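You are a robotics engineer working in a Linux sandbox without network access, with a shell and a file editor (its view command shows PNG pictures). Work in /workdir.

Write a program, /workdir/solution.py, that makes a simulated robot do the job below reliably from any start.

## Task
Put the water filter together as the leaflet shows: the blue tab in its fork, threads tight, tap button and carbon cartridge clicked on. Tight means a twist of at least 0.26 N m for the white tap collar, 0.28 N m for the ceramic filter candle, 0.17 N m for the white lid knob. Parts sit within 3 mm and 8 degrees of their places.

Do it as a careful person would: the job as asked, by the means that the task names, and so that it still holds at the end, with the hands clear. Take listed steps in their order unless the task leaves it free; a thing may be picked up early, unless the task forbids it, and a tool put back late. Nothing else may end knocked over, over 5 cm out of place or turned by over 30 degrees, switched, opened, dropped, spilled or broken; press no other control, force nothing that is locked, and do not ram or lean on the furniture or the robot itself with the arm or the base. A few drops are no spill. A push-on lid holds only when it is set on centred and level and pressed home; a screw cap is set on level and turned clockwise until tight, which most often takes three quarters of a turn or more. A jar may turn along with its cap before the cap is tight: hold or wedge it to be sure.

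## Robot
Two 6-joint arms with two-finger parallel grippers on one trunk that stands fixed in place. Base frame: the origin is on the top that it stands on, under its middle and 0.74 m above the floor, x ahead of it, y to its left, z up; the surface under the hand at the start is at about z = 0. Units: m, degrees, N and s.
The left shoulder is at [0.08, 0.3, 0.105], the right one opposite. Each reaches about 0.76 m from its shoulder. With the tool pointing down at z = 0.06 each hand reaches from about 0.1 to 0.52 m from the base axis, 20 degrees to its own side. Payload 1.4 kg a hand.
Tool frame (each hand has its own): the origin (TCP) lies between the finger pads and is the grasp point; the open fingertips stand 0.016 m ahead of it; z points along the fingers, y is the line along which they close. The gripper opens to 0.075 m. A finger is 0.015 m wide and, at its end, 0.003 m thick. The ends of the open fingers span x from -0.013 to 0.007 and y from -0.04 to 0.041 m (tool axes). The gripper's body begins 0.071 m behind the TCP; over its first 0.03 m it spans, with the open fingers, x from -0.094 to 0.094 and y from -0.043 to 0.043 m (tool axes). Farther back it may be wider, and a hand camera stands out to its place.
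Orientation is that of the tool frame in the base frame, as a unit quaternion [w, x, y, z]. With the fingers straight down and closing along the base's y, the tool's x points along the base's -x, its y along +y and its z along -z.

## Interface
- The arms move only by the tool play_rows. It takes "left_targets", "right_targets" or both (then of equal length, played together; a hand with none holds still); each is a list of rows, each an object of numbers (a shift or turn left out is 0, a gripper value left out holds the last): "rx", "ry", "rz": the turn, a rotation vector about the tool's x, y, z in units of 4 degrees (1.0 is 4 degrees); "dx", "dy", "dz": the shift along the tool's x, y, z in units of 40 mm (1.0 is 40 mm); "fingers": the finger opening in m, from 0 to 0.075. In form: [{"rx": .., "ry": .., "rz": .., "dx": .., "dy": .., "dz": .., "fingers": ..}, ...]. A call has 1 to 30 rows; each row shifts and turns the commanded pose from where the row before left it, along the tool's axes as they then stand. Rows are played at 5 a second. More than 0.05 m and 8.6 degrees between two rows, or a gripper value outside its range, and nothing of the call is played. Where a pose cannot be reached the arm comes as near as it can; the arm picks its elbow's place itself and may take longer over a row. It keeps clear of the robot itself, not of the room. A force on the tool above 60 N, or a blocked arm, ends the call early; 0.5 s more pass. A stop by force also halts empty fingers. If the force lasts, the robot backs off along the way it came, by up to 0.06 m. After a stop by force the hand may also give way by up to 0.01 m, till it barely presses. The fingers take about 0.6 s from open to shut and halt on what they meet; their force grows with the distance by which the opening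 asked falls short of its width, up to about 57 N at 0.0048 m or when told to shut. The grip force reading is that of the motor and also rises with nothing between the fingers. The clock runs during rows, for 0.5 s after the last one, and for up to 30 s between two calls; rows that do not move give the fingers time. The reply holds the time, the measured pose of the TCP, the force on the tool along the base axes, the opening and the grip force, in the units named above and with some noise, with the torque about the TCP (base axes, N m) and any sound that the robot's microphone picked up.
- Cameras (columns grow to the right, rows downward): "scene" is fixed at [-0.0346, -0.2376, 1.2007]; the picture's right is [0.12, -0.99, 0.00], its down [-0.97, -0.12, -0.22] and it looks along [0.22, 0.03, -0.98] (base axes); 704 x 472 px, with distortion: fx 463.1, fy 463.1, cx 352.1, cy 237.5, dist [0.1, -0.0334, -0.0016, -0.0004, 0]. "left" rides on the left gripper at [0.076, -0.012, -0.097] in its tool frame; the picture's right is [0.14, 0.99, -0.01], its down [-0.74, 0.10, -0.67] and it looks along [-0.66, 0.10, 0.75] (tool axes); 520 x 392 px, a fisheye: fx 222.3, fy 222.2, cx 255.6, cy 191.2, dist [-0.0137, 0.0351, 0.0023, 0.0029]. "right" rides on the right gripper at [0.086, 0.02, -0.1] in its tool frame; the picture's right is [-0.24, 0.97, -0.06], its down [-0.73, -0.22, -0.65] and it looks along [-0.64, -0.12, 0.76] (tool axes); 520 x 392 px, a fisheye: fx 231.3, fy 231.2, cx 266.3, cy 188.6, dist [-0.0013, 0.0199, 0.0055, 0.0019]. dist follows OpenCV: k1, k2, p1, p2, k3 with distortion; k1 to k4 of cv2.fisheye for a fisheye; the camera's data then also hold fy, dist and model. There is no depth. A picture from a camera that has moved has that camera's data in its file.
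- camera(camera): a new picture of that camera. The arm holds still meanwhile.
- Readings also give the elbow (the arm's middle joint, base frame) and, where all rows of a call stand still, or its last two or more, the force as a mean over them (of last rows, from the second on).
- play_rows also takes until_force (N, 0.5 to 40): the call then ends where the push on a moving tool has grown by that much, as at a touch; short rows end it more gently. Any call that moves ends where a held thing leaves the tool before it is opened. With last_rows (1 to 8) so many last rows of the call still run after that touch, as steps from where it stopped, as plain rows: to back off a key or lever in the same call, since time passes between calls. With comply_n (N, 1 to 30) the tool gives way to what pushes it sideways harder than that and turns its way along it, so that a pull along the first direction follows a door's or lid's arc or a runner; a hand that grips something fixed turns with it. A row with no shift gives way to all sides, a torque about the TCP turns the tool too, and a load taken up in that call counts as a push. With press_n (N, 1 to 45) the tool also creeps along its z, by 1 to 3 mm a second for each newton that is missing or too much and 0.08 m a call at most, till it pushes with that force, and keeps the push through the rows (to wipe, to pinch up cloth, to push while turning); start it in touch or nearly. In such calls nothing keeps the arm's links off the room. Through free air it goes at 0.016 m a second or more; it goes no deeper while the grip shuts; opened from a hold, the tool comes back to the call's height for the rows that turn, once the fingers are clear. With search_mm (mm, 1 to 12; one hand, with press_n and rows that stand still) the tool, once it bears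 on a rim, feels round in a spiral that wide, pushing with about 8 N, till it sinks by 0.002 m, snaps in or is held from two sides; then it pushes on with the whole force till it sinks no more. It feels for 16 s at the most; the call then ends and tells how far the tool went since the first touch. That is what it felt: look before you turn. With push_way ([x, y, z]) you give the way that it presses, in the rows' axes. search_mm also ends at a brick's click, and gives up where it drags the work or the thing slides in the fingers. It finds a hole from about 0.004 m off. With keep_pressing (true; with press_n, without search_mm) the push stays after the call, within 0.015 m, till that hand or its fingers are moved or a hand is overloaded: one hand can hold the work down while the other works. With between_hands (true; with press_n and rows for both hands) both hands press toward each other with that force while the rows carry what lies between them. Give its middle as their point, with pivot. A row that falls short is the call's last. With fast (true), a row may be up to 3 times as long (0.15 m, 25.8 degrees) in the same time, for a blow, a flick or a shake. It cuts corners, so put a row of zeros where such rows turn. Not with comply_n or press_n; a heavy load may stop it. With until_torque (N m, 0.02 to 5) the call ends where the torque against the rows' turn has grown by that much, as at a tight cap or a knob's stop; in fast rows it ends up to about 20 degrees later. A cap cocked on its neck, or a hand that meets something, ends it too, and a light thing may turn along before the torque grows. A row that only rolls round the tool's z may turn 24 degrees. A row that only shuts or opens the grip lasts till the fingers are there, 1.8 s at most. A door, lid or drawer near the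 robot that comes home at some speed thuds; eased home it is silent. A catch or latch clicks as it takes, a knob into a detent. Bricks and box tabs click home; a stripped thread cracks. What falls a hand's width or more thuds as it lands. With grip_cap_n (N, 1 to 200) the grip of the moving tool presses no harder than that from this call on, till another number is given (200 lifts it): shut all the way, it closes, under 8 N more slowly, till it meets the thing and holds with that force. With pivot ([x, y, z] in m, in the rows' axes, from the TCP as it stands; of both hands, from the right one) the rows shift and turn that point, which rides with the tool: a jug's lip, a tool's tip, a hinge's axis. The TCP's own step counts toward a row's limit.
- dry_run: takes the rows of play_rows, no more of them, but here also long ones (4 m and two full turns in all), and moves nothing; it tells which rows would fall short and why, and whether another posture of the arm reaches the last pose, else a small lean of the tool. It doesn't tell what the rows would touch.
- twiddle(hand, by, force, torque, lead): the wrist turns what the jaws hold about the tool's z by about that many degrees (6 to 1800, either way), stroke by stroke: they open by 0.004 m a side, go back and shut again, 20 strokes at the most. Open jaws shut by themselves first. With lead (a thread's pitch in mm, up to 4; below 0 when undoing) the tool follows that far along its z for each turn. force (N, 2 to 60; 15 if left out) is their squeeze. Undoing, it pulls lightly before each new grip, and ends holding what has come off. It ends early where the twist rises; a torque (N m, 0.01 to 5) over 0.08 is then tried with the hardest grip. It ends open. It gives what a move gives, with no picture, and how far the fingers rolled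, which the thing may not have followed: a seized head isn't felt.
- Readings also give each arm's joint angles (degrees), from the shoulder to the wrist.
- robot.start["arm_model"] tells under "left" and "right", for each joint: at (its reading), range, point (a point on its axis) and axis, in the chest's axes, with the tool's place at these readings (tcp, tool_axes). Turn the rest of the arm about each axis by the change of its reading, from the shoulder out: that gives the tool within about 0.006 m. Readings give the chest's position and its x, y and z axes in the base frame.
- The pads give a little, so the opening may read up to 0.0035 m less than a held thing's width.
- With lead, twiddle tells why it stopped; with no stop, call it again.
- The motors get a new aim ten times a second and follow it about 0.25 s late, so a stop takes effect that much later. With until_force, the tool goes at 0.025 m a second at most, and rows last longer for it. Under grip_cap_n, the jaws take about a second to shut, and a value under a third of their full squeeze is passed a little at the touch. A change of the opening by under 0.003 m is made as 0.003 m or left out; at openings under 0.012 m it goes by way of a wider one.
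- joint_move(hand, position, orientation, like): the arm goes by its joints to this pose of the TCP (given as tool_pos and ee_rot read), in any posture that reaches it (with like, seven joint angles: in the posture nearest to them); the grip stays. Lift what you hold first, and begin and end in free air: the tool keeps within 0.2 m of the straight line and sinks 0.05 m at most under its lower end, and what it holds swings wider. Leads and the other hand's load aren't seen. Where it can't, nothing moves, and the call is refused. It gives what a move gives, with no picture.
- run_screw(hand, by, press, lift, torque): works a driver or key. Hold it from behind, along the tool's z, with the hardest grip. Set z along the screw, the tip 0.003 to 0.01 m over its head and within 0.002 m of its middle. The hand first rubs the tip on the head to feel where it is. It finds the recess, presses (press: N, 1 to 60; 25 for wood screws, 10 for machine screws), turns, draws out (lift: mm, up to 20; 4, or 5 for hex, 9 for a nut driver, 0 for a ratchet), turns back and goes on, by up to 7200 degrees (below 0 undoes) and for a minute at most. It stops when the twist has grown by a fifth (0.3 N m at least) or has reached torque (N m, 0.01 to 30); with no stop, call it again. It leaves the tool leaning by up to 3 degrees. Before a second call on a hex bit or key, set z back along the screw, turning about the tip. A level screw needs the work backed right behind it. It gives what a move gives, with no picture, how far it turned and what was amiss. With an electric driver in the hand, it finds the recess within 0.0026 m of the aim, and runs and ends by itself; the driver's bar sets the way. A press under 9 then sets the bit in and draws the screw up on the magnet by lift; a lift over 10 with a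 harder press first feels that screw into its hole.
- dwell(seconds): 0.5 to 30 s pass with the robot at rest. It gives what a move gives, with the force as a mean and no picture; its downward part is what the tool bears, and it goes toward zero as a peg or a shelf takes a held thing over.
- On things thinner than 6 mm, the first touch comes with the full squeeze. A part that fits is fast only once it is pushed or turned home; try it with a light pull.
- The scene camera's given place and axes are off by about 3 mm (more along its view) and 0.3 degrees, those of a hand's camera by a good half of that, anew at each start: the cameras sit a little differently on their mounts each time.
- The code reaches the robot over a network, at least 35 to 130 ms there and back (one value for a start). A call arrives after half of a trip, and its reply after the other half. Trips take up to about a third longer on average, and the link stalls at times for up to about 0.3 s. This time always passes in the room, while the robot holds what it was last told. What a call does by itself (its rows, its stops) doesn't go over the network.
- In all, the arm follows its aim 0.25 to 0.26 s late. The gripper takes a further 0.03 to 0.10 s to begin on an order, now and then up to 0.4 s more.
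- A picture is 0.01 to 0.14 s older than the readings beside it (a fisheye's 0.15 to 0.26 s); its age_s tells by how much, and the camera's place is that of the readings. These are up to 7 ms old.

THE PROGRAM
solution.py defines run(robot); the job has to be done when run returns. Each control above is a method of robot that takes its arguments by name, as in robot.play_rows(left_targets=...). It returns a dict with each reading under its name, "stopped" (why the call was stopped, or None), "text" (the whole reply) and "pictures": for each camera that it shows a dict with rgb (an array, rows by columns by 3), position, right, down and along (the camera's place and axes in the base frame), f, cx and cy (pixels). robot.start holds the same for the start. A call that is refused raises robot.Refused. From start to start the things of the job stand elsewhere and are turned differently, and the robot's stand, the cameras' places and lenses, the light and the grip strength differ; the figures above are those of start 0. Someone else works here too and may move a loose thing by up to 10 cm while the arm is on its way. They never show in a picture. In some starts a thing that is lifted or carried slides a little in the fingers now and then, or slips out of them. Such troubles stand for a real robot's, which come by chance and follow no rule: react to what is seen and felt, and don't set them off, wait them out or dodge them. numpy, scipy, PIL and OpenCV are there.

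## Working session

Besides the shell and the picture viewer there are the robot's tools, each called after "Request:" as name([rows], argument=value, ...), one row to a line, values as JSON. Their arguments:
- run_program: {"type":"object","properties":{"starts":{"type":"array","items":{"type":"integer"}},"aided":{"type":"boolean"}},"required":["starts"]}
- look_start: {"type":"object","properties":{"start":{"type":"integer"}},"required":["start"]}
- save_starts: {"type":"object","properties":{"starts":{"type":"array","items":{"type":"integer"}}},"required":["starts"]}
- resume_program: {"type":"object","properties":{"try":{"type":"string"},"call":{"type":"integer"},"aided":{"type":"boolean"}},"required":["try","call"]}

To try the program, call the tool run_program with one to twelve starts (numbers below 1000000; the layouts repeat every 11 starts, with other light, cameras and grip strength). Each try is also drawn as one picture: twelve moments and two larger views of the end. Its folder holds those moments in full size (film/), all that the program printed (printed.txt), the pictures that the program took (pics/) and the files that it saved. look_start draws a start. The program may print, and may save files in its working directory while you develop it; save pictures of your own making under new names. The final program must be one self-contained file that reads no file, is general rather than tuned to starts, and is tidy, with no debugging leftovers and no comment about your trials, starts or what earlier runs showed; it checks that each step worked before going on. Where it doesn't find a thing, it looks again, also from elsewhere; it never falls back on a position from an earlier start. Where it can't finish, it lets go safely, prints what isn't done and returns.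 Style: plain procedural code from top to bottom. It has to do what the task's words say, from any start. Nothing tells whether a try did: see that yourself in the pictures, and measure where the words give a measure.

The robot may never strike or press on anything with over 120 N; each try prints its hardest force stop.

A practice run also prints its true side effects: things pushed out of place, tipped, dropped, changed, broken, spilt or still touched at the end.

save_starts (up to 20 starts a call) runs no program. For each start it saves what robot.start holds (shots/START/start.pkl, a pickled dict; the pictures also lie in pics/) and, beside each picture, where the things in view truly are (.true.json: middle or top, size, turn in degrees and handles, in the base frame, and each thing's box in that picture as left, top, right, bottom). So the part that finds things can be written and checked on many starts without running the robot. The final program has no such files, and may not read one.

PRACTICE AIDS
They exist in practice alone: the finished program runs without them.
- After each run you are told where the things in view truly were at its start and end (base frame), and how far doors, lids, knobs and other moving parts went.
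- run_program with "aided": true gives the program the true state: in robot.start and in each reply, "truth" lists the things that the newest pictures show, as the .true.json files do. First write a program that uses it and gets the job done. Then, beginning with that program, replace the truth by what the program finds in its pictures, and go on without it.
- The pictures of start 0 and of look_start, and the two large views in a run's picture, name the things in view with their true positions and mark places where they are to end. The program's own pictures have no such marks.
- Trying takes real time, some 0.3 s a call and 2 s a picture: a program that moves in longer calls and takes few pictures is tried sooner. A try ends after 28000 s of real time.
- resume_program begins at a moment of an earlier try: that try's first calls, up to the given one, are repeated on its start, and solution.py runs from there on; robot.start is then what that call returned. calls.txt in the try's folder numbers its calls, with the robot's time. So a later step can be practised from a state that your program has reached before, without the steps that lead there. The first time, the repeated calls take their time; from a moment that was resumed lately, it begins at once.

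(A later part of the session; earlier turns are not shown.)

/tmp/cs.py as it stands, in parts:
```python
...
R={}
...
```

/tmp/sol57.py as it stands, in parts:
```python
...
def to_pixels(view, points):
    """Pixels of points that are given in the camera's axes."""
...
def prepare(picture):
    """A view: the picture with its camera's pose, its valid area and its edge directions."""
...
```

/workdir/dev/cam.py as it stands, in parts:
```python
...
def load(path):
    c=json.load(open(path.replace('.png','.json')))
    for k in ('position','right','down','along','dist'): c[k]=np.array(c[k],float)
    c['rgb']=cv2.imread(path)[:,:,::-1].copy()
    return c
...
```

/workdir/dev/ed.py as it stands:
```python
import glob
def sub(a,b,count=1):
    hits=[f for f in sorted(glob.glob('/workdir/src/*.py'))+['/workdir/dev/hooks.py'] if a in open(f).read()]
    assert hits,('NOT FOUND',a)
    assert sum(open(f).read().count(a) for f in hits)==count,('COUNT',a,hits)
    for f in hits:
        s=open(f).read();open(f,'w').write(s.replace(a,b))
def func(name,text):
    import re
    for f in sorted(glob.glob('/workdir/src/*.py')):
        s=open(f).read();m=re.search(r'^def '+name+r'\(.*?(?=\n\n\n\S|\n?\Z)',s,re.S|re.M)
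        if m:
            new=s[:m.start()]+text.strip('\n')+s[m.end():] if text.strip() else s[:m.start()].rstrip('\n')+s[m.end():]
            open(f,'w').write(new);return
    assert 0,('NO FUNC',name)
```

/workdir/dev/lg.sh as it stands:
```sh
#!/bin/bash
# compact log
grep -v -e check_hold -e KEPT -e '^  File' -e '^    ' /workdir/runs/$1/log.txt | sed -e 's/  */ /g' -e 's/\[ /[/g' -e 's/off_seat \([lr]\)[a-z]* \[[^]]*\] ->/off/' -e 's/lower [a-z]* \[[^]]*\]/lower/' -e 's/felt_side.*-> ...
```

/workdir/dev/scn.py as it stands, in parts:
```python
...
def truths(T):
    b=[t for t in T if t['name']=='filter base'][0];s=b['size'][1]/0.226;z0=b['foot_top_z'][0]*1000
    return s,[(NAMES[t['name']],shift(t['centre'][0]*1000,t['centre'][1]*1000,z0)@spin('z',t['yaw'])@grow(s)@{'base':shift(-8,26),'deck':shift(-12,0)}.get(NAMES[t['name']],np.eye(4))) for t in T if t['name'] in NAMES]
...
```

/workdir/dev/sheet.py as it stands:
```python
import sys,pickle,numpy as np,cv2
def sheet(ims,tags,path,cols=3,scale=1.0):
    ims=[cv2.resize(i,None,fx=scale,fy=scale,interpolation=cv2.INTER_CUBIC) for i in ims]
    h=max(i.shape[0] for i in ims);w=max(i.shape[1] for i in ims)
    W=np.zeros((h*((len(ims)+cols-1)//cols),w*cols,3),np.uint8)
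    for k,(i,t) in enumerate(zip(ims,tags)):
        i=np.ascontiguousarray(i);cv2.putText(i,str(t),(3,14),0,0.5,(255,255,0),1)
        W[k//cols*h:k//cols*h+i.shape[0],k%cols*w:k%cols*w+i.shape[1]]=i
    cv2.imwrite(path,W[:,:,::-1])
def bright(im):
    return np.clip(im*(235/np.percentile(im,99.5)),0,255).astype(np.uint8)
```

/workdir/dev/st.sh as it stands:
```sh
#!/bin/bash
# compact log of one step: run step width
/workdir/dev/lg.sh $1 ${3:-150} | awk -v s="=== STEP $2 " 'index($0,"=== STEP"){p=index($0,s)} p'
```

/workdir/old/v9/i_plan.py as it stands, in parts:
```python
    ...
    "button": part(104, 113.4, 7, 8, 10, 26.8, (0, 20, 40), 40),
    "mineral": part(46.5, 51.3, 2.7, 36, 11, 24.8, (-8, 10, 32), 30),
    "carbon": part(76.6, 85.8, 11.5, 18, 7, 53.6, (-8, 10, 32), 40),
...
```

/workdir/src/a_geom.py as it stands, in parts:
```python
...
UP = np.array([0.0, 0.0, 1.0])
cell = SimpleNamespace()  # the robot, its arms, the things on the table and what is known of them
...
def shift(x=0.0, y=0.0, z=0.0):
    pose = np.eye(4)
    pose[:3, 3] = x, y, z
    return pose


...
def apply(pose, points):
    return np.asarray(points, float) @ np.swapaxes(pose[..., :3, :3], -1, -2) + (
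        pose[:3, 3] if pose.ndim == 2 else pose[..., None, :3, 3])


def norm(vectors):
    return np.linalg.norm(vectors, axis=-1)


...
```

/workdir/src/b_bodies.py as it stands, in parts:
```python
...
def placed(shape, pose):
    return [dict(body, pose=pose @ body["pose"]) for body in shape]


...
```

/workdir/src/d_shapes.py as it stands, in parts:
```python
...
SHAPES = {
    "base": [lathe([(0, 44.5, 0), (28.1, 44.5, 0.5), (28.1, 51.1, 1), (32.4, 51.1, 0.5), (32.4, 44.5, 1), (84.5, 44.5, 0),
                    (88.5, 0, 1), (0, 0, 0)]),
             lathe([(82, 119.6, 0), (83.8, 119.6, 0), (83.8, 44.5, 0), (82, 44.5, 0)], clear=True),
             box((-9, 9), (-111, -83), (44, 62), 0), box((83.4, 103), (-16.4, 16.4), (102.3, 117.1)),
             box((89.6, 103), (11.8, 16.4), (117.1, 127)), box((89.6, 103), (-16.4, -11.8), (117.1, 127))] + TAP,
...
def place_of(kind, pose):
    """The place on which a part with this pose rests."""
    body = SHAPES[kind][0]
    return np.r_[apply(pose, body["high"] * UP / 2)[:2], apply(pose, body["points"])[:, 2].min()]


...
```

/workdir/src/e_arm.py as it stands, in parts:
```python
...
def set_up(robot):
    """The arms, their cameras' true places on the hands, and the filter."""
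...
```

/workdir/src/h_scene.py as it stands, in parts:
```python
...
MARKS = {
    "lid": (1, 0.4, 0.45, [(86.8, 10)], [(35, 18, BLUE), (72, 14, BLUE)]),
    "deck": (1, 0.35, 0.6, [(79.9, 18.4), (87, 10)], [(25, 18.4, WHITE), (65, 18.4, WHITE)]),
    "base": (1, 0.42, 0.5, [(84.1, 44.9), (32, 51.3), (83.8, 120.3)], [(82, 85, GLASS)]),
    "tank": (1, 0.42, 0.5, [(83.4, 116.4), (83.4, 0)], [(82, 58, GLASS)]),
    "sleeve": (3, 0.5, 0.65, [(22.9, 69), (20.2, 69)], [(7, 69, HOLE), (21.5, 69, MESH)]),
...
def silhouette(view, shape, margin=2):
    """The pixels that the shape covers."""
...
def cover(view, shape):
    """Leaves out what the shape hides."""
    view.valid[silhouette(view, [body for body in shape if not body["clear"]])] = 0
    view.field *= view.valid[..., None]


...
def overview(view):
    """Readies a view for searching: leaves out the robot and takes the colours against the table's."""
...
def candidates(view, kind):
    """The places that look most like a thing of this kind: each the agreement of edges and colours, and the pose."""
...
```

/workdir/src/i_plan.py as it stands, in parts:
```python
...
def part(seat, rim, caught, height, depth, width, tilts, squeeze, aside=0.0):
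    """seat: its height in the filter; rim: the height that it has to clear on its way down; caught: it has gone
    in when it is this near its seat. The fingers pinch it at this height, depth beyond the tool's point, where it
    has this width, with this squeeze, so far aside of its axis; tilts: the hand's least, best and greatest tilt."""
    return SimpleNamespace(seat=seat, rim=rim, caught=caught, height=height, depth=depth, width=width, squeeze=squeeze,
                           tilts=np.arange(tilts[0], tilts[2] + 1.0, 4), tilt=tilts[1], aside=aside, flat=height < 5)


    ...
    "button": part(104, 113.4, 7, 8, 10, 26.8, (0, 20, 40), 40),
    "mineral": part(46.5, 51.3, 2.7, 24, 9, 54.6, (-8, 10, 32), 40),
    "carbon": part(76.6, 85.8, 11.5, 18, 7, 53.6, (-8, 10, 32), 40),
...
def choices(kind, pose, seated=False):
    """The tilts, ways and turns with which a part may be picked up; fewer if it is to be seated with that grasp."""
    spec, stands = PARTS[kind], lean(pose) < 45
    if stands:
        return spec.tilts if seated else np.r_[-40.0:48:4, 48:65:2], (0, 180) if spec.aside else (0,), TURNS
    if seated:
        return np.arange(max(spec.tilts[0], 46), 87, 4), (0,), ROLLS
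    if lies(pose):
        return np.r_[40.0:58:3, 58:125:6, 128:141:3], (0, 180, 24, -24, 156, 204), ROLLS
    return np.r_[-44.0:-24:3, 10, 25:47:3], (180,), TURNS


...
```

View /tmp/v.jpg

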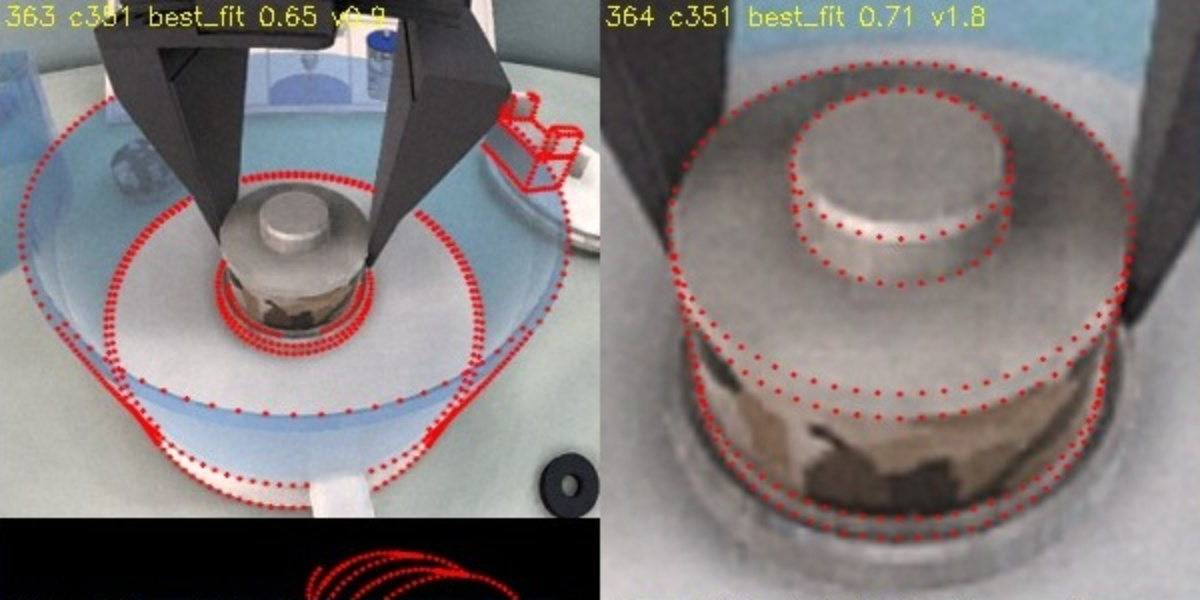

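```bash
cd /workdir && python3 - <<'EOF'
exec(open('/workdir/dev/ed.py').read())
sub('part(46.5, 51.3, 2.7, 24, 9, 54.6, (-8, 10, 32), 40)','part(46.5, 51.3, 2.7, 36, 11, 24.8, (-8, 10, 32), 30)')
sub('''    if seated:
        return np.arange(max''','''    if seated or kind == "mineral":  # from any other side, its body is in the fingers' way
        return np.arange(max''')
EOF
head -12 runs/064_start18/log.txt | cut -c1-200; dev/st.sh 064_start18 4 150 | grep -v "examine.*fit(0\.[012]" | head -40; sed -n 1,40p dev/diag.py; ls dev
```

```text
[13|50] survey {'lid': (1, 0.4, 0.45, [(86.8, (view) -> (view view view view) missing ['sleeve', 'mineral']
[13|50] === STEP 0 ('seal', 0)
[13|50] next_carry seal [280.2 246.1  69.2] -> (seal[138.  45.   0.] plan(left w0 t20 -70>100 sFalse m33) None)
[24|68] calibrate left -> None base est [391.9 202.    0.3] -110.5 size 0.969 true [366. 205.  61.] tilt 0 yaw -110.0 [-0.002, 0.124]
[26|72] examine view seal[137.  41.   1.] [136.7  40.9   0.5] 5 -> fit(0.93 v0.0 l0)
[27|72] barred left [135.8  43.3  17.6] -> False
[27|72] go_above seal[137.  41.   1.] plan(left w0 t20 -70>100 sFalse m33) -> True
[30|79] lower left [135.8  43.3  11.6] 3 -> 6.6 F[ 0.8 -0.1  4.2] T[-0.03, 0.1, -0.03] o44.9 z18.2
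[32|84] grip left seal 0 -> None F[-0.3  0.1  0.8] T[0.01, 0.03, 0.02] o17.4 z18.6
[35|88] check_hold view -> fit(0.74 v0.5 l1) slid [ 0.3  0.2  0.2  0.1 -0.7  0. ]
[35|88] off_seat left [   0.  -124.1   71.5] -> [-0.8  2.6 30.8  0.4 -0.9  0.8]
[37|90] check_hold view -> fit(0.76 v2.3 l4) slid [ 0.1  0.2 -0.5  0.2 -5.   0. ]
[268|517] === STEP 4 ('mineral', 0)
mineral: no mineral is to be seen
[283|548] survey (base mineral) -> (view view view) missing ['sleeve', 'mineral']
[286|558] look_at [324. 244. 43.8] -> view
[286|558] examine view mineral [324. 244. 43.8] 11 -> fit(0.35 v2.3 l90)
[289|568] look_at [307.2 259.3 0.7] -> view
[289|568] examine view mineral [307.2 259.3 0.7] 5 -> fit(0.33 v2.1 l90)
[289|568] examine view mineral [356. 276. 0.7] 11 -> fit(0.31 v0.8 l90)
[291|593] look_at [388. 196. 43.8] -> view
[293|614] look_at [396. 284. 0.7] -> view
[293|614] examine view mineral [396. 284. 0.7] 11 -> fit(0.50 v1.4 l90)
[293|614] examine view mineral [400. 280. 43.8] 11 -> fit(0.37 v1.0 l90)
[296|627] look_at [401.6 269.4 43.8] -> view
[296|627] examine view mineral [436. 272. 0.7] 11 -> fit(0.42 v2.6 l90)
[298|635] look_at [332. 148. 0.7] -> view
[301|646] look_at [292. 404. 0.7] -> view
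[301|646] examine view mineral [292. 404. 0.7] 11 -> fit(0.48 v1.3 l0)
[303|650] look_at [294. 418.1 0.7] -> view
[303|650] examine view mineral [294. 418.1 0.7] 5 -> fit(0.55 v0.5 l0)
[303|650] search mineral view -> None [('mineral[294. 421. 1.]', 0)] true [(([135., 426., 17.]), 0, -68.0, [-0.002, 0.037])]
[303|650] next_carry mineral [391. 203.3 45.8] -> (mineral[294. 421. 1.] plan(left w0 t8 30>100 sFalse m34) None)
[305|654] examine view mineral[294. 422. 0.] [293.5 421.6 0.2] 5 -> fit(0.49 v0.1 l0)
[306|654] barred left [293.9 421.9 32.6] -> False
[306|654] go_above mineral[294. 422. 0.] plan(left w0 t8 30>100 sFalse m34) -> True
mineral: the fingers missed the mineral
[323|690] survey (base mineral) -> (view view view) missing ['sleeve', 'mineral']
[326|697] look_at [292. 416. 0.2] -> view
[326|697] examine view mineral [292. 416. 0.2] 11 -> fit(0.52 v0.8 l0)
[328|701] look_at [294.6 423.9 0.2] -> view
[328|701] examine view mineral [294.6 423.9 0.2] 5 -> fit(0.51 v0.4 l0)
[328|701] search mineral view -> None [('mineral[293. 424. 0.]', 0)] true [(([135., 426., 17.]), 0, -68.0, [-0.002, 0.037])]
[328|701] next_carry mineral [391.1 203.2 45.2] -> (mineral[293. 424. 0.] plan(left w0 t8 30>100 sFalse m34) None)
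[330|705] examine view mineral[290. 425. 0.] [290. 424.7 0.2] 5 -> fit(0.44 v0.5 l0)
[331|705] barred left [290.3 424.9 32.6] -> False
[331|705] go_above mineral[290. 425. 0.] plan(left w0 t8 30>100 sFalse m34) -> True
mineral: the fingers missed the mineral
[334|713] FAILED mineral Trouble('the mineral could not be fitted')
exec(open('/workdir/dev/plan.py').read().split("if __name__")[0])
def at(n,kind):
    setup(n)
    for k,stud in STEPS:
        if k==kind: break
        loose=[t for t in cell.things if t.kind==k]
        if loose: cell.things.remove(loose[0])
        add_to_filter(k,seat_of(k,stud),np.zeros(6))
def diag(t,tilts,turns,ways=(0,),top=4):
    o=[];pose=t.pose
    groups={'clut0':cell.clutter[:1],'clut1':cell.clutter[1:],'stand':STAND,'table':[],**{x.kind+str(x.number):placed(x.shape,x.pose) for x in cell.things if x is not t}}
    for arm in cell.arms:
      for way in ways:
        for tilt in tilts:
            tools=grasp_of(t.kind,pose,turns,tilt,way);J=np.array([joints_for(arm,shift(z=l)@tools) for l in (0,HOVER)]);m=joint_margin(J).min(0)
            ok=m>-8
            if not ok.any(): continue
            g=np.full(len(m),-99.);g[ok]=clearance(arm,J[:,ok].reshape(-1,6),open_width(t.kind),obstacles(t)).reshape(2,-1).min(0)
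            i=np.minimum(m,g).argmax();o.append((min(m[i],g[i]),arm,way,tilt,turns[i],m[i],g[i],J[:,i]))
    for _,arm,way,tilt,turn,m,g,J in sorted(o,key=lambda x:-x[0])[:top]:
        c={k:round(clearance(arm,J,open_width(t.kind),v).min(),1) for k,v in groups.items()}
        print('  ',arm.name,way,tilt,turn,f'm{m:.0f} g{g:.1f}',J[0].round(),{k:float(v) for k,v in c.items() if v<c['table'] or k=='table'})
if __name__=='__main__':
  for n,kind,xy in((7,'lid',(685,566)),(3,'seal',(135,-320)),(6,'candle',(520,106)),(2,'candle',(596,-17))):
    at(n,kind);t=min([t for t in cell.things if t.kind==kind],key=lambda t:norm(t.pose[:2,3]-xy));print(n,kind,t.pose[:2,3],bearing(t.pose[:3,2]))
    if t.lying: diag(t,np.arange(38,143,4),np.arange(-24,25,6.),(0,180,24,-24,156,204))
    else: diag(t,np.arange(-48,69,4),TURNS)
ba.py
base.py
bundle.py
cam.py
diag.py
ed.py
ex.py
fv.py
hooks.py
kin.py
lg.sh
lib.py
lp.py
map.py
mc.py
mk.sh
mv.py
par.py
pk.py
plan.py
proj.py
pv.py
pv2.py
rc.sh
scn.py
sf.py
shapes0.py
sheet.py
shp.py
sp.py
st.sh
t5.py
tr.sh
```

```bash
cd /workdir && cat dev/scn.py; sed -n 1,30p dev/plan.py; ls runs/064_start18/pics | head -16; python3 -c "
import cv2,glob
P=sorted(glob.glob('runs/064_start18/pics/*scene.png'))
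a=cv2.imread(P[1]);cv2.imwrite('/tmp/v.jpg',cv2.resize(a[40:400,20:500],None,fx=2.6,fy=2.6,interpolation=cv2.INTER_CUBIC))"
```

```text
exec(open('/workdir/dev/lib.py').read())
NAMES={'filter base':'base','red tap seal':'seal','tap spindle':'spindle','mineral stone cartridge':'mineral','candle deck':'deck','black rubber washer':'washer','blue mesh sleeve':'sleeve','clear upper tank':'tank','blue filter lid':'lid','white tap collar':'collar','blue tap button':'button','black carbon cartridge':'carbon','ceramic filter candle':'candle','white lid knob':'knob'}
def truths(T):
    b=[t for t in T if t['name']=='filter base'][0];s=b['size'][1]/0.226;z0=b['foot_top_z'][0]*1000
    return s,[(NAMES[t['name']],shift(t['centre'][0]*1000,t['centre'][1]*1000,z0)@spin('z',t['yaw'])@grow(s)@{'base':shift(-8,26),'deck':shift(-12,0)}.get(NAMES[t['name']],np.eye(4))) for t in T if t['name'] in NAMES]
def load(n):
    S=pickle.load(open(f'/workdir/runs/022_start{n}/survey.pkl','rb'));set_up(SimpleNamespace(start=S['start']));return S
exec(open('/workdir/dev/scn.py').read());exec(open('/workdir/src/z_run.py').read())
def setup(n):
    S=load(n);vars(cell).update(pickle.load(open(f'/tmp/cell{n}.pkl','rb')));s,T=truths(S['truth'])
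    for k,q in T:
        if missing(k) and k!='candle' and all(norm(q[:2,3]-t.pose[:2,3])>25 for t in cell.things): cell.things.append(new_thing(k,shift(z=-q[2,3])@q@grow(cell.size/s)))
    [vars(t).setdefault('cover',[]) for t in cell.things];cell.studs = sorted(STUDS, key=lambda stud: -sum(norm(apply(cell.base.pose, (*stud, 0)) - arm.foot[:3, 3]) for arm in cell.arms))
def tag(p): return f'{p.arm.name[0]}{p.merit:.0f}t{p.tilt:.0f}'+(f'/{p.stroke:.0f}' if p.stroke else '')
if __name__=='__main__':
  for n in map(int,sys.argv[1:]):
    setup(n);out=[];t0=time.time()
    for kind,stud in STEPS:
        seat=seat_of(kind,stud);loose=[t for t in cell.things if t.kind==kind];o='none'
        if loose:
            o=''
            try:
                while True:
                    t,p,stop=next_carry(kind,cell.base.pose@seat);o+=tag(p)
                    if stop is None: break
                    o+=f'({t.pose[0,3]:.0f},{t.pose[1,3]:.0f})>';t.pose=stop;t.stopovers+=1
            except Trouble: t=loose[0];o+='FAIL'+str([t.pose[:2,3].round().tolist() for t in loose])
            cell.things.remove(t)
        if kind in TWISTS:
            name = "candle's top" if kind == "candle" else kind
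            try:
                a,tilt,turn,stroke=best_hand(lambda turn,tilt:grasp_of(name,cell.base.pose@seat@shift(z=3),turn,tilt),PARTS[name].tilts,(0,20),PARTS[name].width*cell.size+14,True);o+=f'+{a.name[0]}t{tilt:.0f}/{stroke:.0f}'
            except Trouble: o+='+FAIL'
        add_to_filter(kind,seat,np.zeros(6));out.append(kind[:3]+':'+o)
    print(n,cell.base.pose[:2,3].round(),f'{time.time()-t0:.0f}s',' '.join(out),flush=True)
000_left.json
000_left.png
000_right.json
000_right.png
000_scene.json
000_scene.png
006_scene.json
006_scene.png
012_scene.json
012_scene.png
016_scene.json
016_scene.png
020_left.json
020_left.png
022_left.json
022_left.png
```

View /tmp/v.jpg

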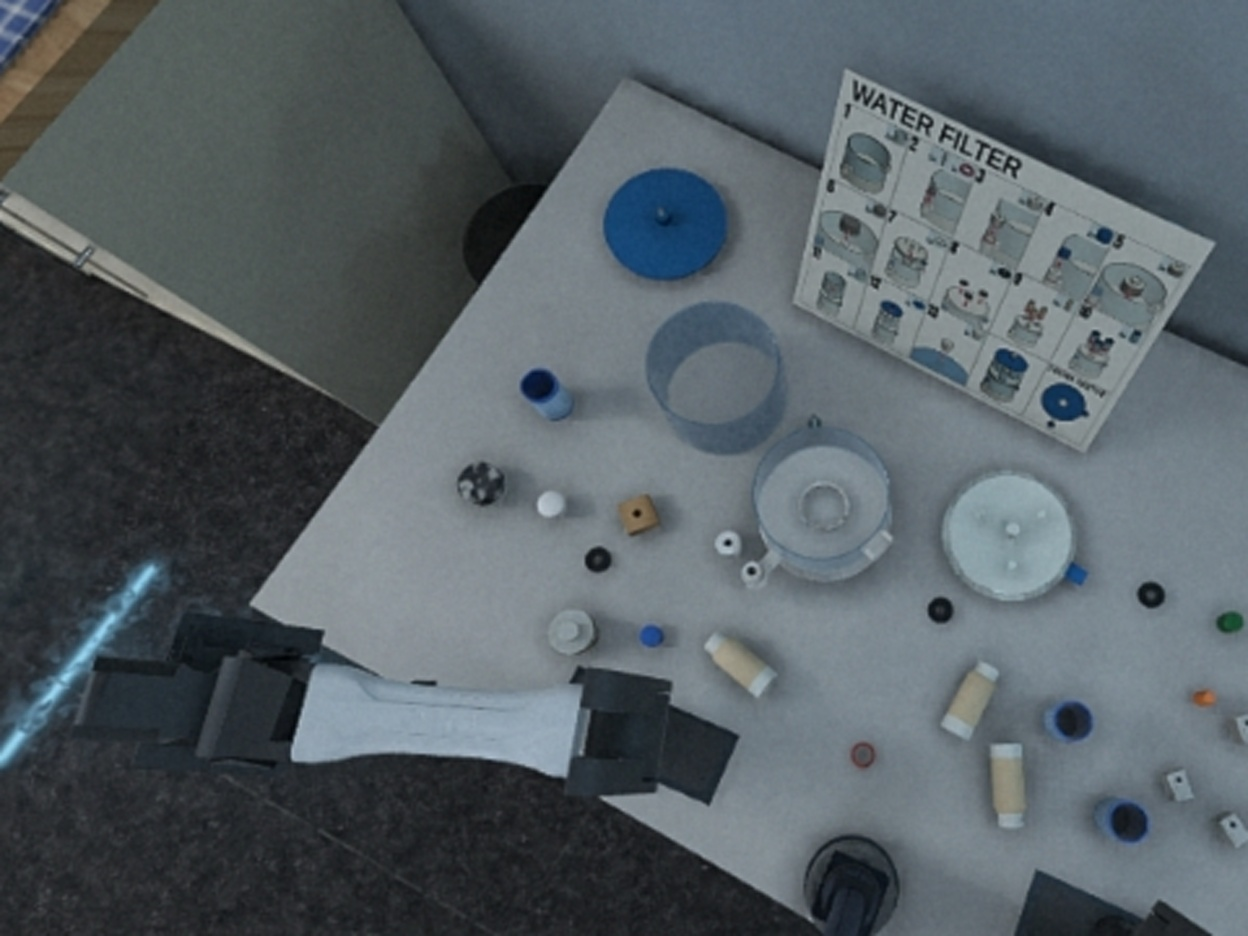

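Request:
save_starts(starts=[20,21,22,23,24,25,26,27,28,29,30,31,32,33,34,35,36,37,38,39])

```text
shots/20: start.pkl, pics/000_scene.true.json, pics/000_right.true.json, pics/000_left.true.json
shots/21: start.pkl, pics/000_scene.true.json, pics/000_right.true.json, pics/000_left.true.json
shots/22: start.pkl, pics/000_scene.true.json, pics/000_right.true.json, pics/000_left.true.json
shots/23: start.pkl, pics/000_scene.true.json, pics/000_right.true.json, pics/000_left.true.json
shots/24: start.pkl, pics/000_scene.true.json, pics/000_right.true.json, pics/000_left.true.json
shots/25: start.pkl, pics/000_scene.true.json, pics/000_right.true.json, pics/000_left.true.json
shots/26: start.pkl, pics/000_scene.true.json, pics/000_right.true.json, pics/000_left.true.json
shots/27: start.pkl, pics/000_scene.true.json, pics/000_right.true.json, pics/000_left.true.json
shots/28: start.pkl, pics/000_scene.true.json, pics/000_right.true.json, pics/000_left.true.json
shots/29: start.pkl, pics/000_scene.true.json, pics/000_right.true.json, pics/000_left.true.json
shots/30: start.pkl, pics/000_scene.true.json, pics/000_right.true.json, pics/000_left.true.json
shots/31: start.pkl, pics/000_scene.true.json, pics/000_right.true.json, pics/000_left.true.json
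shots/32: start.pkl, pics/000_scene.true.json, pics/000_right.true.json, pics/000_left.true.json
shots/33: start.pkl, pics/000_scene.true.json, pics/000_right.true.json, pics/000_left.true.json
shots/34: start.pkl, pics/000_scene.true.json, pics/000_right.true.json, pics/000_left.true.json
shots/35: start.pkl, pics/000_scene.true.json, pics/000_right.true.json, pics/000_left.true.json
shots/36: start.pkl, pics/000_scene.true.json, pics/000_right.true.json, pics/000_left.true.json
shots/37: start.pkl, pics/000_scene.true.json, pics/000_right.true.json, pics/000_left.true.json
shots/38: start.pkl, pics/000_scene.true.json, pics/000_right.true.json, pics/000_left.true.json
shots/39: start.pkl, pics/000_scene.true.json, pics/000_right.true.json, pics/000_left.true.json
```

```bash
cd /workdir; ls shots/21 shots/21/pics; python3 -c "
import json;T=json.load(open('shots/21/pics/000_scene.true.json'));print(type(T),len(T));print(T[0] if isinstance(T,list) else {k:str(v)[:300] for k,v in T.items()})"; cat dev/lib.py
```

```text
shots/21:
pics
start.pkl

shots/21/pics:
000_left.json
000_left.png
000_left.true.json
000_right.json
000_right.png
000_right.true.json
000_scene.json
000_scene.png
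000_scene.true.json
<class 'dict'> 2
{'time_s': '0.0', 'things': "[{'name': 'filter base', 'centre': [0.336, 0.236, 0.058], 'size': [0.18, 0.214, 0.122], 'yaw': -80.0, 'tilt': 0, 'foot_top_z': [-0.003, 0.118], 'box': [322, 183, 393, 276]}, {'name': 'red tap seal', 'centre': [0.481, 0.26, -0.001], 'size': [0.028, 0.028, 0.005], 'yaw': -37.0, 'tilt': 0, 'foot_top_z'"}
import sys,glob,pickle,json,time,os
for f in sorted(glob.glob('/workdir/src/[a-y]_*.py')): exec(compile(open(f).read(),f,'exec'))
np.set_printoptions(precision=2,suppress=True,linewidth=170)
sys.path.insert(0,'/workdir/dev')
from sheet import sheet,bright
def crop(v,items,size=380,margin=10,whole=False):
    px=[project(v,P,e[0],e[1])[0] for P,e in items];al=np.concatenate(px);al=al[sample(v.valid,al[None])[0]>0] if len(al) else al
    if len(al)<3 or whole: al=np.array([[0,0],v.valid.shape[::-1]])
    c=(al.max(0)+al.min(0))/2;r=(al.max(0)-al.min(0)).max()/2+margin;z=size/2/r
    M=np.array([[-z,0,z*c[0]+size/2],[0,-z,z*c[1]+size/2]]) if v.model=='fisheye' else np.array([[z,0,-z*c[0]+size/2],[0,z,-z*c[1]+size/2]])
    im=cv2.warpAffine(np.clip(v.rgb*190,0,255).astype(np.uint8),M,(size,size),flags=cv2.INTER_CUBIC)
    for p,col in zip(px,[(255,0,0),(0,255,0),(255,255,0),(0,255,255)]*9):
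        for u in p@M[:,:2].T+M[:,2]: cv2.circle(im,tuple(np.round(u*8).astype(int).tolist()),8,col,-1,cv2.LINE_AA,3)
    return im
```

```bash
cd /workdir; ls shots | wc -l; python3 -c "
import json
for n in (20,21,30):
    T=json.load(open(f'shots/{n}/pics/000_scene.true.json'))['things'];print(len(T),[t['name'] for t in T])"; ls -la --time-style=full-iso shots/20/start.pkl shots/39/start.pkl; grep -n '"mineral"' src/i_plan.py
```

```text
40
16 ['filter base', 'red tap seal', 'tap spindle', 'mineral stone cartridge', 'candle deck', 'black rubber washer', 'blue mesh sleeve', 'black rubber washer', 'blue mesh sleeve', 'black rubber washer', 'blue mesh sleeve', 'clear upper tank', 'blue filter lid', 'white tap collar', 'blue tap button', 'black carbon cartridge']
16 ['filter base', 'red tap seal', 'tap spindle', 'mineral stone cartridge', 'candle deck', 'black rubber washer', 'blue mesh sleeve', 'black rubber washer', 'blue mesh sleeve', 'black rubber washer', 'blue mesh sleeve', 'clear upper tank', 'blue filter lid', 'white tap collar', 'blue tap button', 'black carbon cartridge']
16 ['filter base', 'red tap seal', 'tap spindle', 'mineral stone cartridge', 'candle deck', 'black rubber washer', 'blue mesh sleeve', 'black rubber washer', 'blue mesh sleeve', 'black rubber washer', 'blue mesh sleeve', 'clear upper tank', 'blue filter lid', 'white tap collar', 'blue tap button', 'black carbon cartridge']
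-rw-r--r-- 1 agent agent 2224896 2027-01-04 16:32:32.955223464 +0000 shots/20/start.pkl
-rw-r--r-- 1 agent agent 2224900 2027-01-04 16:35:56.954680995 +0000 shots/39/start.pkl
18:    "mineral": part(46.5, 51.3, 2.7, 36, 11, 24.8, (-8, 10, 32), 30),
88:    if seated or kind == "mineral":  # from any other side, its body is in the fingers' way
```

Request:
save_starts(starts=[40,41,42,43,44,45,46,47,48,49,50,51,52,53,54,55,56,57,58,59])

```text
shots/40: start.pkl, pics/000_scene.true.json, pics/000_right.true.json, pics/000_left.true.json
shots/41: start.pkl, pics/000_scene.true.json, pics/000_right.true.json, pics/000_left.true.json
shots/42: start.pkl, pics/000_scene.true.json, pics/000_right.true.json, pics/000_left.true.json
shots/43: start.pkl, pics/000_scene.true.json, pics/000_right.true.json, pics/000_left.true.json
shots/44: start.pkl, pics/000_scene.true.json, pics/000_right.true.json, pics/000_left.true.json
shots/45: start.pkl, pics/000_scene.true.json, pics/000_right.true.json, pics/000_left.true.json
shots/46: start.pkl, pics/000_scene.true.json, pics/000_right.true.json, pics/000_left.true.json
shots/47: start.pkl, pics/000_scene.true.json, pics/000_right.true.json, pics/000_left.true.json
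shots/48: start.pkl, pics/000_scene.true.json, pics/000_right.true.json, pics/000_left.true.json
shots/49: start.pkl, pics/000_scene.true.json, pics/000_right.true.json, pics/000_left.true.json
shots/50: start.pkl, pics/000_scene.true.json, pics/000_right.true.json, pics/000_left.true.json
shots/51: start.pkl, pics/000_scene.true.json, pics/000_right.true.json, pics/000_left.true.json
shots/52: start.pkl, pics/000_scene.true.json, pics/000_right.true.json, pics/000_left.true.json
shots/53: start.pkl, pics/000_scene.true.json, pics/000_right.true.json, pics/000_left.true.json
shots/54: start.pkl, pics/000_scene.true.json, pics/000_right.true.json, pics/000_left.true.json
shots/55: start.pkl, pics/000_scene.true.json, pics/000_right.true.json, pics/000_left.true.json
shots/56: start.pkl, pics/000_scene.true.json, pics/000_right.true.json, pics/000_left.true.json
shots/57: start.pkl, pics/000_scene.true.json, pics/000_right.true.json, pics/000_left.true.json
shots/58: start.pkl, pics/000_scene.true.json, pics/000_right.true.json, pics/000_left.true.json
shots/59: start.pkl, pics/000_scene.true.json, pics/000_right.true.json, pics/000_left.true.json
```

```bash
cd /workdir && ls /tmp/cell*.pkl | wc -l; sed -n '/^def set_up/,/^$/p' src/e_arm.py; cat > dev/det.py <<'EOF'
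# scene detector on the saved starts: scores of true and false candidates
exec(open('/workdir/dev/scn.py').read())
def all_truth(n):
    T=json.load(open(f'/workdir/shots/{n}/pics/000_scene.true.json'))['things'];s,out=truths(T);z0=out[0][1][2,3]
    C=pickle.load(open(f'/workdir/dev/cells/cell{n%11}.pkl','rb'))
    for t in C['things']:
        if sum(k==t.kind for k,q in out)<MARKS[t.kind][0] and all(norm(place_of(k,q)[:2]-place_of(t.kind,t.pose)[:2])>25 for k,q in out if k==t.kind):
            out.append((t.kind,shift(z=z0)@t.pose))
    return s,out
def shot(n):
    S=pickle.load(open(f'/workdir/shots/{n}/start.pkl','rb'));set_up(SimpleNamespace(start=S));return overview(prepare(S['pictures']['scene']))
if __name__=='__main__':
  for n in map(int,sys.argv[1:]):
    v=shot(n);s,T=all_truth(n);cell.size=s;R=[]
    for kind in MARKS:
        mine=[q for k,q in T if k==kind]
        for sc,col,pose in candidates(v,kind):
            p=place_of(kind,pose);d,k,q=min(((norm(p[:2]-place_of(k,q)[:2]),k,q) for k,q in T),key=lambda x:x[0])
            vis=v.valid[silhouette(v,placed(SHAPES[kind],pose))].mean()
            R.append(dict(n=n,kind=kind,score=sc,colour=float(col),pose=pose,true=k==kind and d<16,near=k if d<40 else '',vis=vis))
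        for q in mine:
            if not any(r['true'] and r['kind']==kind and norm(place_of(kind,r['pose'])[:2]-place_of(kind,q)[:2])<16 for r in R):
                R.append(dict(n=n,kind=kind,score=-1,colour=-1,pose=q,true=True,near='',vis=v.valid[silhouette(v,placed(SHAPES[kind],q))].mean()))
        for r in R:
            if r['kind']==kind and r['true']: cover(v,placed(SHAPES[kind],r['pose']))
    pickle.dump(R,open(f'/tmp/det{n}.pkl','wb'))
EOF
mkdir -p dev/cells; cp /tmp/cell*.pkl dev/cells/; export OMP_NUM_THREADS=1; time (python3 dev/det.py $(seq 0 29) & python3 dev/det.py $(seq 30 59); wait)
```

```text
11
def set_up(robot):
    """The arms, their cameras' true places on the hands, and the filter."""
    count = len(ARM_DOUBT)
    cell.robot, cell.heard, cell.count, cell.built, cell.covered = robot, "", 0, SHAPES["base"], 0
    cell.things, cell.mistaken, cell.fitted = [], [], []
    cell.toppled = set()  # the kinds of which a part may not rest as it did; the scene camera cannot make those out
    cell.base = cell.watched = cell.size = cell.loose = None  # loose: a part that rests on the filter, not yet checked
    cell.first_view, cell.last_seen = None, np.zeros(3)
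    cell.arms = [SimpleNamespace(name=name, side=side, foot=shift(60, 300 * side), load=None, calibrated=False,
                                 strain=0.0, shunned=[], block=slice(i * count, (i + 1) * count))
                 for i, (name, side) in enumerate((("left", 1), ("right", -1)))]
    cell.errors = np.zeros(SIZE + 1)
    cell.doubt = np.diag(np.square(ARM_DOUBT * 2 + [0] * 9 + [5, 2.0]))
    note(robot.start)
    for arm in cell.arms:
        view = prepare(robot.start["pictures"][arm.name])
        fingers = match(view, finger_edges(arm.opening), arm.read, np.eye(6, 3) * 1.5)
        arm.bracket = inv(arm.read) @ view.pose
        arm.mount = inv(fingers.pose) @ view.pose if fingers.score > 0.5 else arm.bracket
        slopes = slopes_of(lambda errors: true_tool(arm, errors=errors)[:3, 3], cell.errors)
        gain = cell.doubt @ slopes.T @ inv(slopes @ cell.doubt @ slopes.T + 4.0 ** 2 * np.eye(3))
        cell.doubt -= gain @ slopes @ cell.doubt
real	3m53.647s
user	7m23.153s
sys	0m2.272s
```

```bash
cd /workdir && cat > dev/det2.py <<'EOF'
exec(open('/workdir/dev/scn.py').read())
R=sum((pickle.load(open(f,'rb')) for f in glob.glob('/tmp/det*.pkl')),[])
for kind in sys.argv[1:] or MARKS:
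    T=[r for r in R if r['kind']==kind and r['true'] and r['vis']>0.85];F=[r for r in R if r['kind']==kind and not r['true']]
    e,c=MARKS[kind][1:3];f=lambda r:f"{r['score']*100:.0f}/{r['colour']*100:.0f}"
    S=np.array([(r['score'],r['colour']) for r in T if r['score']>-1]).reshape(-1,2)
    print(kind,(e,c),len(T),'true pct0,5,50',np.percentile(S,(0,5,50),axis=0).T.ravel() if len(S) else '')
    print('   missed',' '.join(f"{f(r)}@{r['n']}" for r in T if r['score']<=e or r['colour']<=c))
    print('   false',' '.join(f"{f(r)}@{r['n']}{r['near'][:3]}"+('' if r['vis']>0.85 else f"v{r['vis']:.1f}") for r in sorted(F,key=lambda r:-min(r['score']/e,r['colour']/c))[:8]))
EOF
python3 dev/det2.py
```

```text
lid (0.4, 0.45) 37 true pct0,5,50 [0.64 0.68 0.78 0.56 0.67 0.87]
   missed -100/-100@45
   false 69/89@35lidv0.8 79/69@45lid 79/41@34lidv0.1 37/40@34v0.1 87/40@23v0.0 37/40@34v0.1 90/40@1decv0.1 39/38@42v0.1
deck (0.35, 0.6) 38 true pct0,5,50 [0.39 0.48 0.6  0.62 0.7  0.85]
   missed 
   false 36/61@15bas 38/58@26bas 41/56@44basv0.7 26/55@19 34/43@37bas 44/38@47bas 39/37@41bas 21/61@28v0.8
base (0.42, 0.5) 34 true pct0,5,50 [0.51 0.54 0.66 0.65 0.76 0.89]
   missed -100/-100@45 -100/-100@35
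   false 57/82@35basv0.8 39/74@10tanv0.6 38/69@43tanv0.5 36/71@19tanv0.4 36/88@54tan 34/80@23tan 34/70@4tanv0.6 34/89@40tan
tank (0.42, 0.5) 24 true pct0,5,50 [0.54 0.57 0.7  0.72 0.77 0.87]
   missed 
   false 61/79@35tanv0.8 34/66@3 29/59@19v0.8 28/62@24 28/62@25v0.6 26/68@58 26/63@3v0.6 25/67@3can
sleeve (0.5, 0.65) 146 true pct0,5,50 [0.71 0.77 0.84 0.15 0.57 0.83]
   missed 87/59@18 89/62@51 81/15@45 80/16@45 79/62@23 83/50@12 86/60@28 91/46@28 -100/-100@28 82/54@34 78/59@46 82/49@46 83/57@50 82/63@40 -100/-100@31 77/56@58
   false 87/76@23slev0.5 86/68@31sle 49/47@23was 56/47@6was 35/50@28but 40/45@17was 50/44@58 79/44@23was
washer (0.6, 0.65) 160 true pct0,5,50 [0.72 0.77 0.91 0.55 0.75 0.86]
   missed -100/-100@45 79/55@40 -100/-100@29
   false 72/89@45was 72/41@28 37/58@28
seal (0.45, 0.65) 44 true pct0,5,50 [0.58 0.65 0.78 0.47 0.71 0.91]
   missed 82/47@45 80/64@38
   false 75/62@11 79/60@18 78/59@39 68/59@21 73/59@23 84/58@10 52/57@9 72/57@33
button (0.65, 0.65) 40 true pct0,5,50 [0.76 0.84 0.92 0.81 0.85 0.92]
   missed -100/-100@35
   false 83/94@35but 69/68@28 74/60@30 60/58@3 57/68@47 69/55@8 55/66@19 72/54@13
candle (0.3, 0.55) 172 true pct0,5,50 [0.25 0.41 0.58 0.52 0.65 0.83]
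   missed -100/-100@45 -100/-100@45 -100/-100@45 60/52@23 -100/-100@28 25/60@7 -100/-100@30 -100/-100@30
   false 53/82@30can 56/82@45can 52/81@45can 57/80@45can 58/80@45can 57/72@44v0.8 57/68@11 56/68@11
collar (0.65, 0.65) 40 true pct0,5,50 [0.48 0.73 0.84 0.64 0.76 0.85]
   missed 79/64@23 48/85@28
   false 51/88@38 49/51@10 49/94@49 48/70@16 47/63@17 46/73@33v0.7 46/87@34 46/56@43
mineral (0.55, 0.65) 47 true pct0,5,50 [0.56 0.66 0.74 0.56 0.61 0.85]
   missed 88/61@14 70/56@36 73/64@48 -100/-100@35 76/59@59 82/62@25
   false 57/74@43knov0.6 62/66@39 56/65@22kno 54/70@8kno 52/68@19kno 65/61@30kno 51/76@4kno 50/69@9kno
knob (0.6, 0.65) 41 true pct0,5,50 [0.2  0.73 0.9  0.82 0.83 0.92]
   missed 20/87@53 22/85@42
   false 81/91@10 76/87@43 75/83@29 74/88@10 72/88@54 69/87@9 69/88@44 68/88@54
carbon (0.22, 0.6) 31 true pct0,5,50 [0.31 0.35 0.47 0.61 0.66 0.73]
   missed 
   false 42/65@56car 26/64@3 42/63@53v0.8 27/63@47 25/63@36 23/63@40 25/62@14 46/61@38wasv0.6
spindle (0.2, 0.65) 48 true pct0,5,50 [0.23 0.28 0.43 0.57 0.66 0.84]
   missed -100/-100@13 23/64@18 -100/-100@46 -100/-100@54 30/57@40 -100/-100@32 -100/-100@49 -100/-100@38
   false 27/86@16colv0.7 27/86@9knov0.8 26/85@9 26/83@36colv0.6 29/83@11 30/83@4 29/82@46spi 29/82@7knov0.7
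```

```bash
cd /workdir && cat > /tmp/t.py <<'EOF'
exec(open('/workdir/dev/det.py').read().split("if __name__")[0])
R=sum((pickle.load(open(f,'rb')) for f in glob.glob('/tmp/det*.pkl')),[])
# position errors per start
o=[]
for n in range(60):
    s,T=all_truth(n);E=[]
    for r in R:
        if r['n']==n and r['kind'] in('washer','sleeve','lid','button','seal') and r['near']==r['kind'] and r['score']>0.6:
            p=place_of(r['kind'],r['pose']);E.append(min((p[:2]-place_of(k,q)[:2] for k,q in T if k==r['kind']),key=norm))
    E=np.array(E);m=np.median(E,0);o.append(f"{n}:{norm(m):.0f}±{norm(E-m).max():.0f}")
print(' '.join(o))
ims=[]
def add(r,tag):
    v=shot(r['n']);c=to_pixels(v,apply(inv(v.pose),place_of(r['kind'],r['pose'])+20*UP));z=3.0
    im=cv2.warpAffine(np.clip(v.rgb*190,0,255).astype(np.uint8),np.array([[z,0,75-z*c[0]],[0,z,75-z*c[1]]]),(150,150),flags=cv2.INTER_CUBIC)
    cv2.putText(im,f"{tag}{r['kind'][:4]}{r['n']} {r['score']*100:.0f}/{r['colour']*100:.0f}",(2,12),0,0.42,(255,255,0),1);ims.append(im)
for kind in('sleeve','washer','seal','collar','mineral','knob','spindle','carbon','candle'):
    e,c=MARKS[kind][1:3]
    for r in [r for r in R if r['kind']==kind and r['true'] and r['vis']>0.85 and (r['score']<=e or r['colour']<=c) and not(r['score']<0 and r['n'] in(35,45))][:8]: add(r,'M')
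    for r in sorted([r for r in R if r['kind']==kind and not r['true'] and r['near']!=kind],key=lambda r:-min(r['score']/e,r['colour']/c))[:{'knob':6,'spindle':6,'candle':3,'seal':2,'carbon':3,'mineral':2,'collar':2}.get(kind,0)]: add(r,'F')
W=np.zeros((150*((len(ims)+9)//10),1500,3),np.uint8)
for i,im in enumerate(ims): W[i//10*150:i//10*150+150,i%10*150:i%10*150+150]=im
cv2.imwrite('/tmp/v.jpg',W[:,:,::-1])
EOF
python3 /tmp/t.py
```

```text
0:9±3 1:4±5 2:5±3 3:5±4 4:4±2 5:5±3 6:9±1 7:5±4 8:11±9 9:9±8 10:2±2 11:11±1 12:2±6 13:3±4 14:6±1 15:1±3 16:9±3 17:3±5 18:0±2 19:6±5 20:7±4 21:5±3 22:3±2 23:13±5 24:3±5 25:8±2 26:7±2 27:2±4 28:3±15 29:5±3 30:8±3 31:14±6 32:2±6 33:3±2 34:10±14 35:13±10 36:7±2 37:10±3 38:2±2 39:3±1 40:6±3 41:4±4 42:5±6 43:2±2 44:3±2 45:14±5 46:9±6 47:1±4 48:5±2 49:4±3 50:1±2 51:10±5 52:7±5 53:9±2 54:9±1 55:6±1 56:12±6 57:8±6 58:14±4 59:7±4
```

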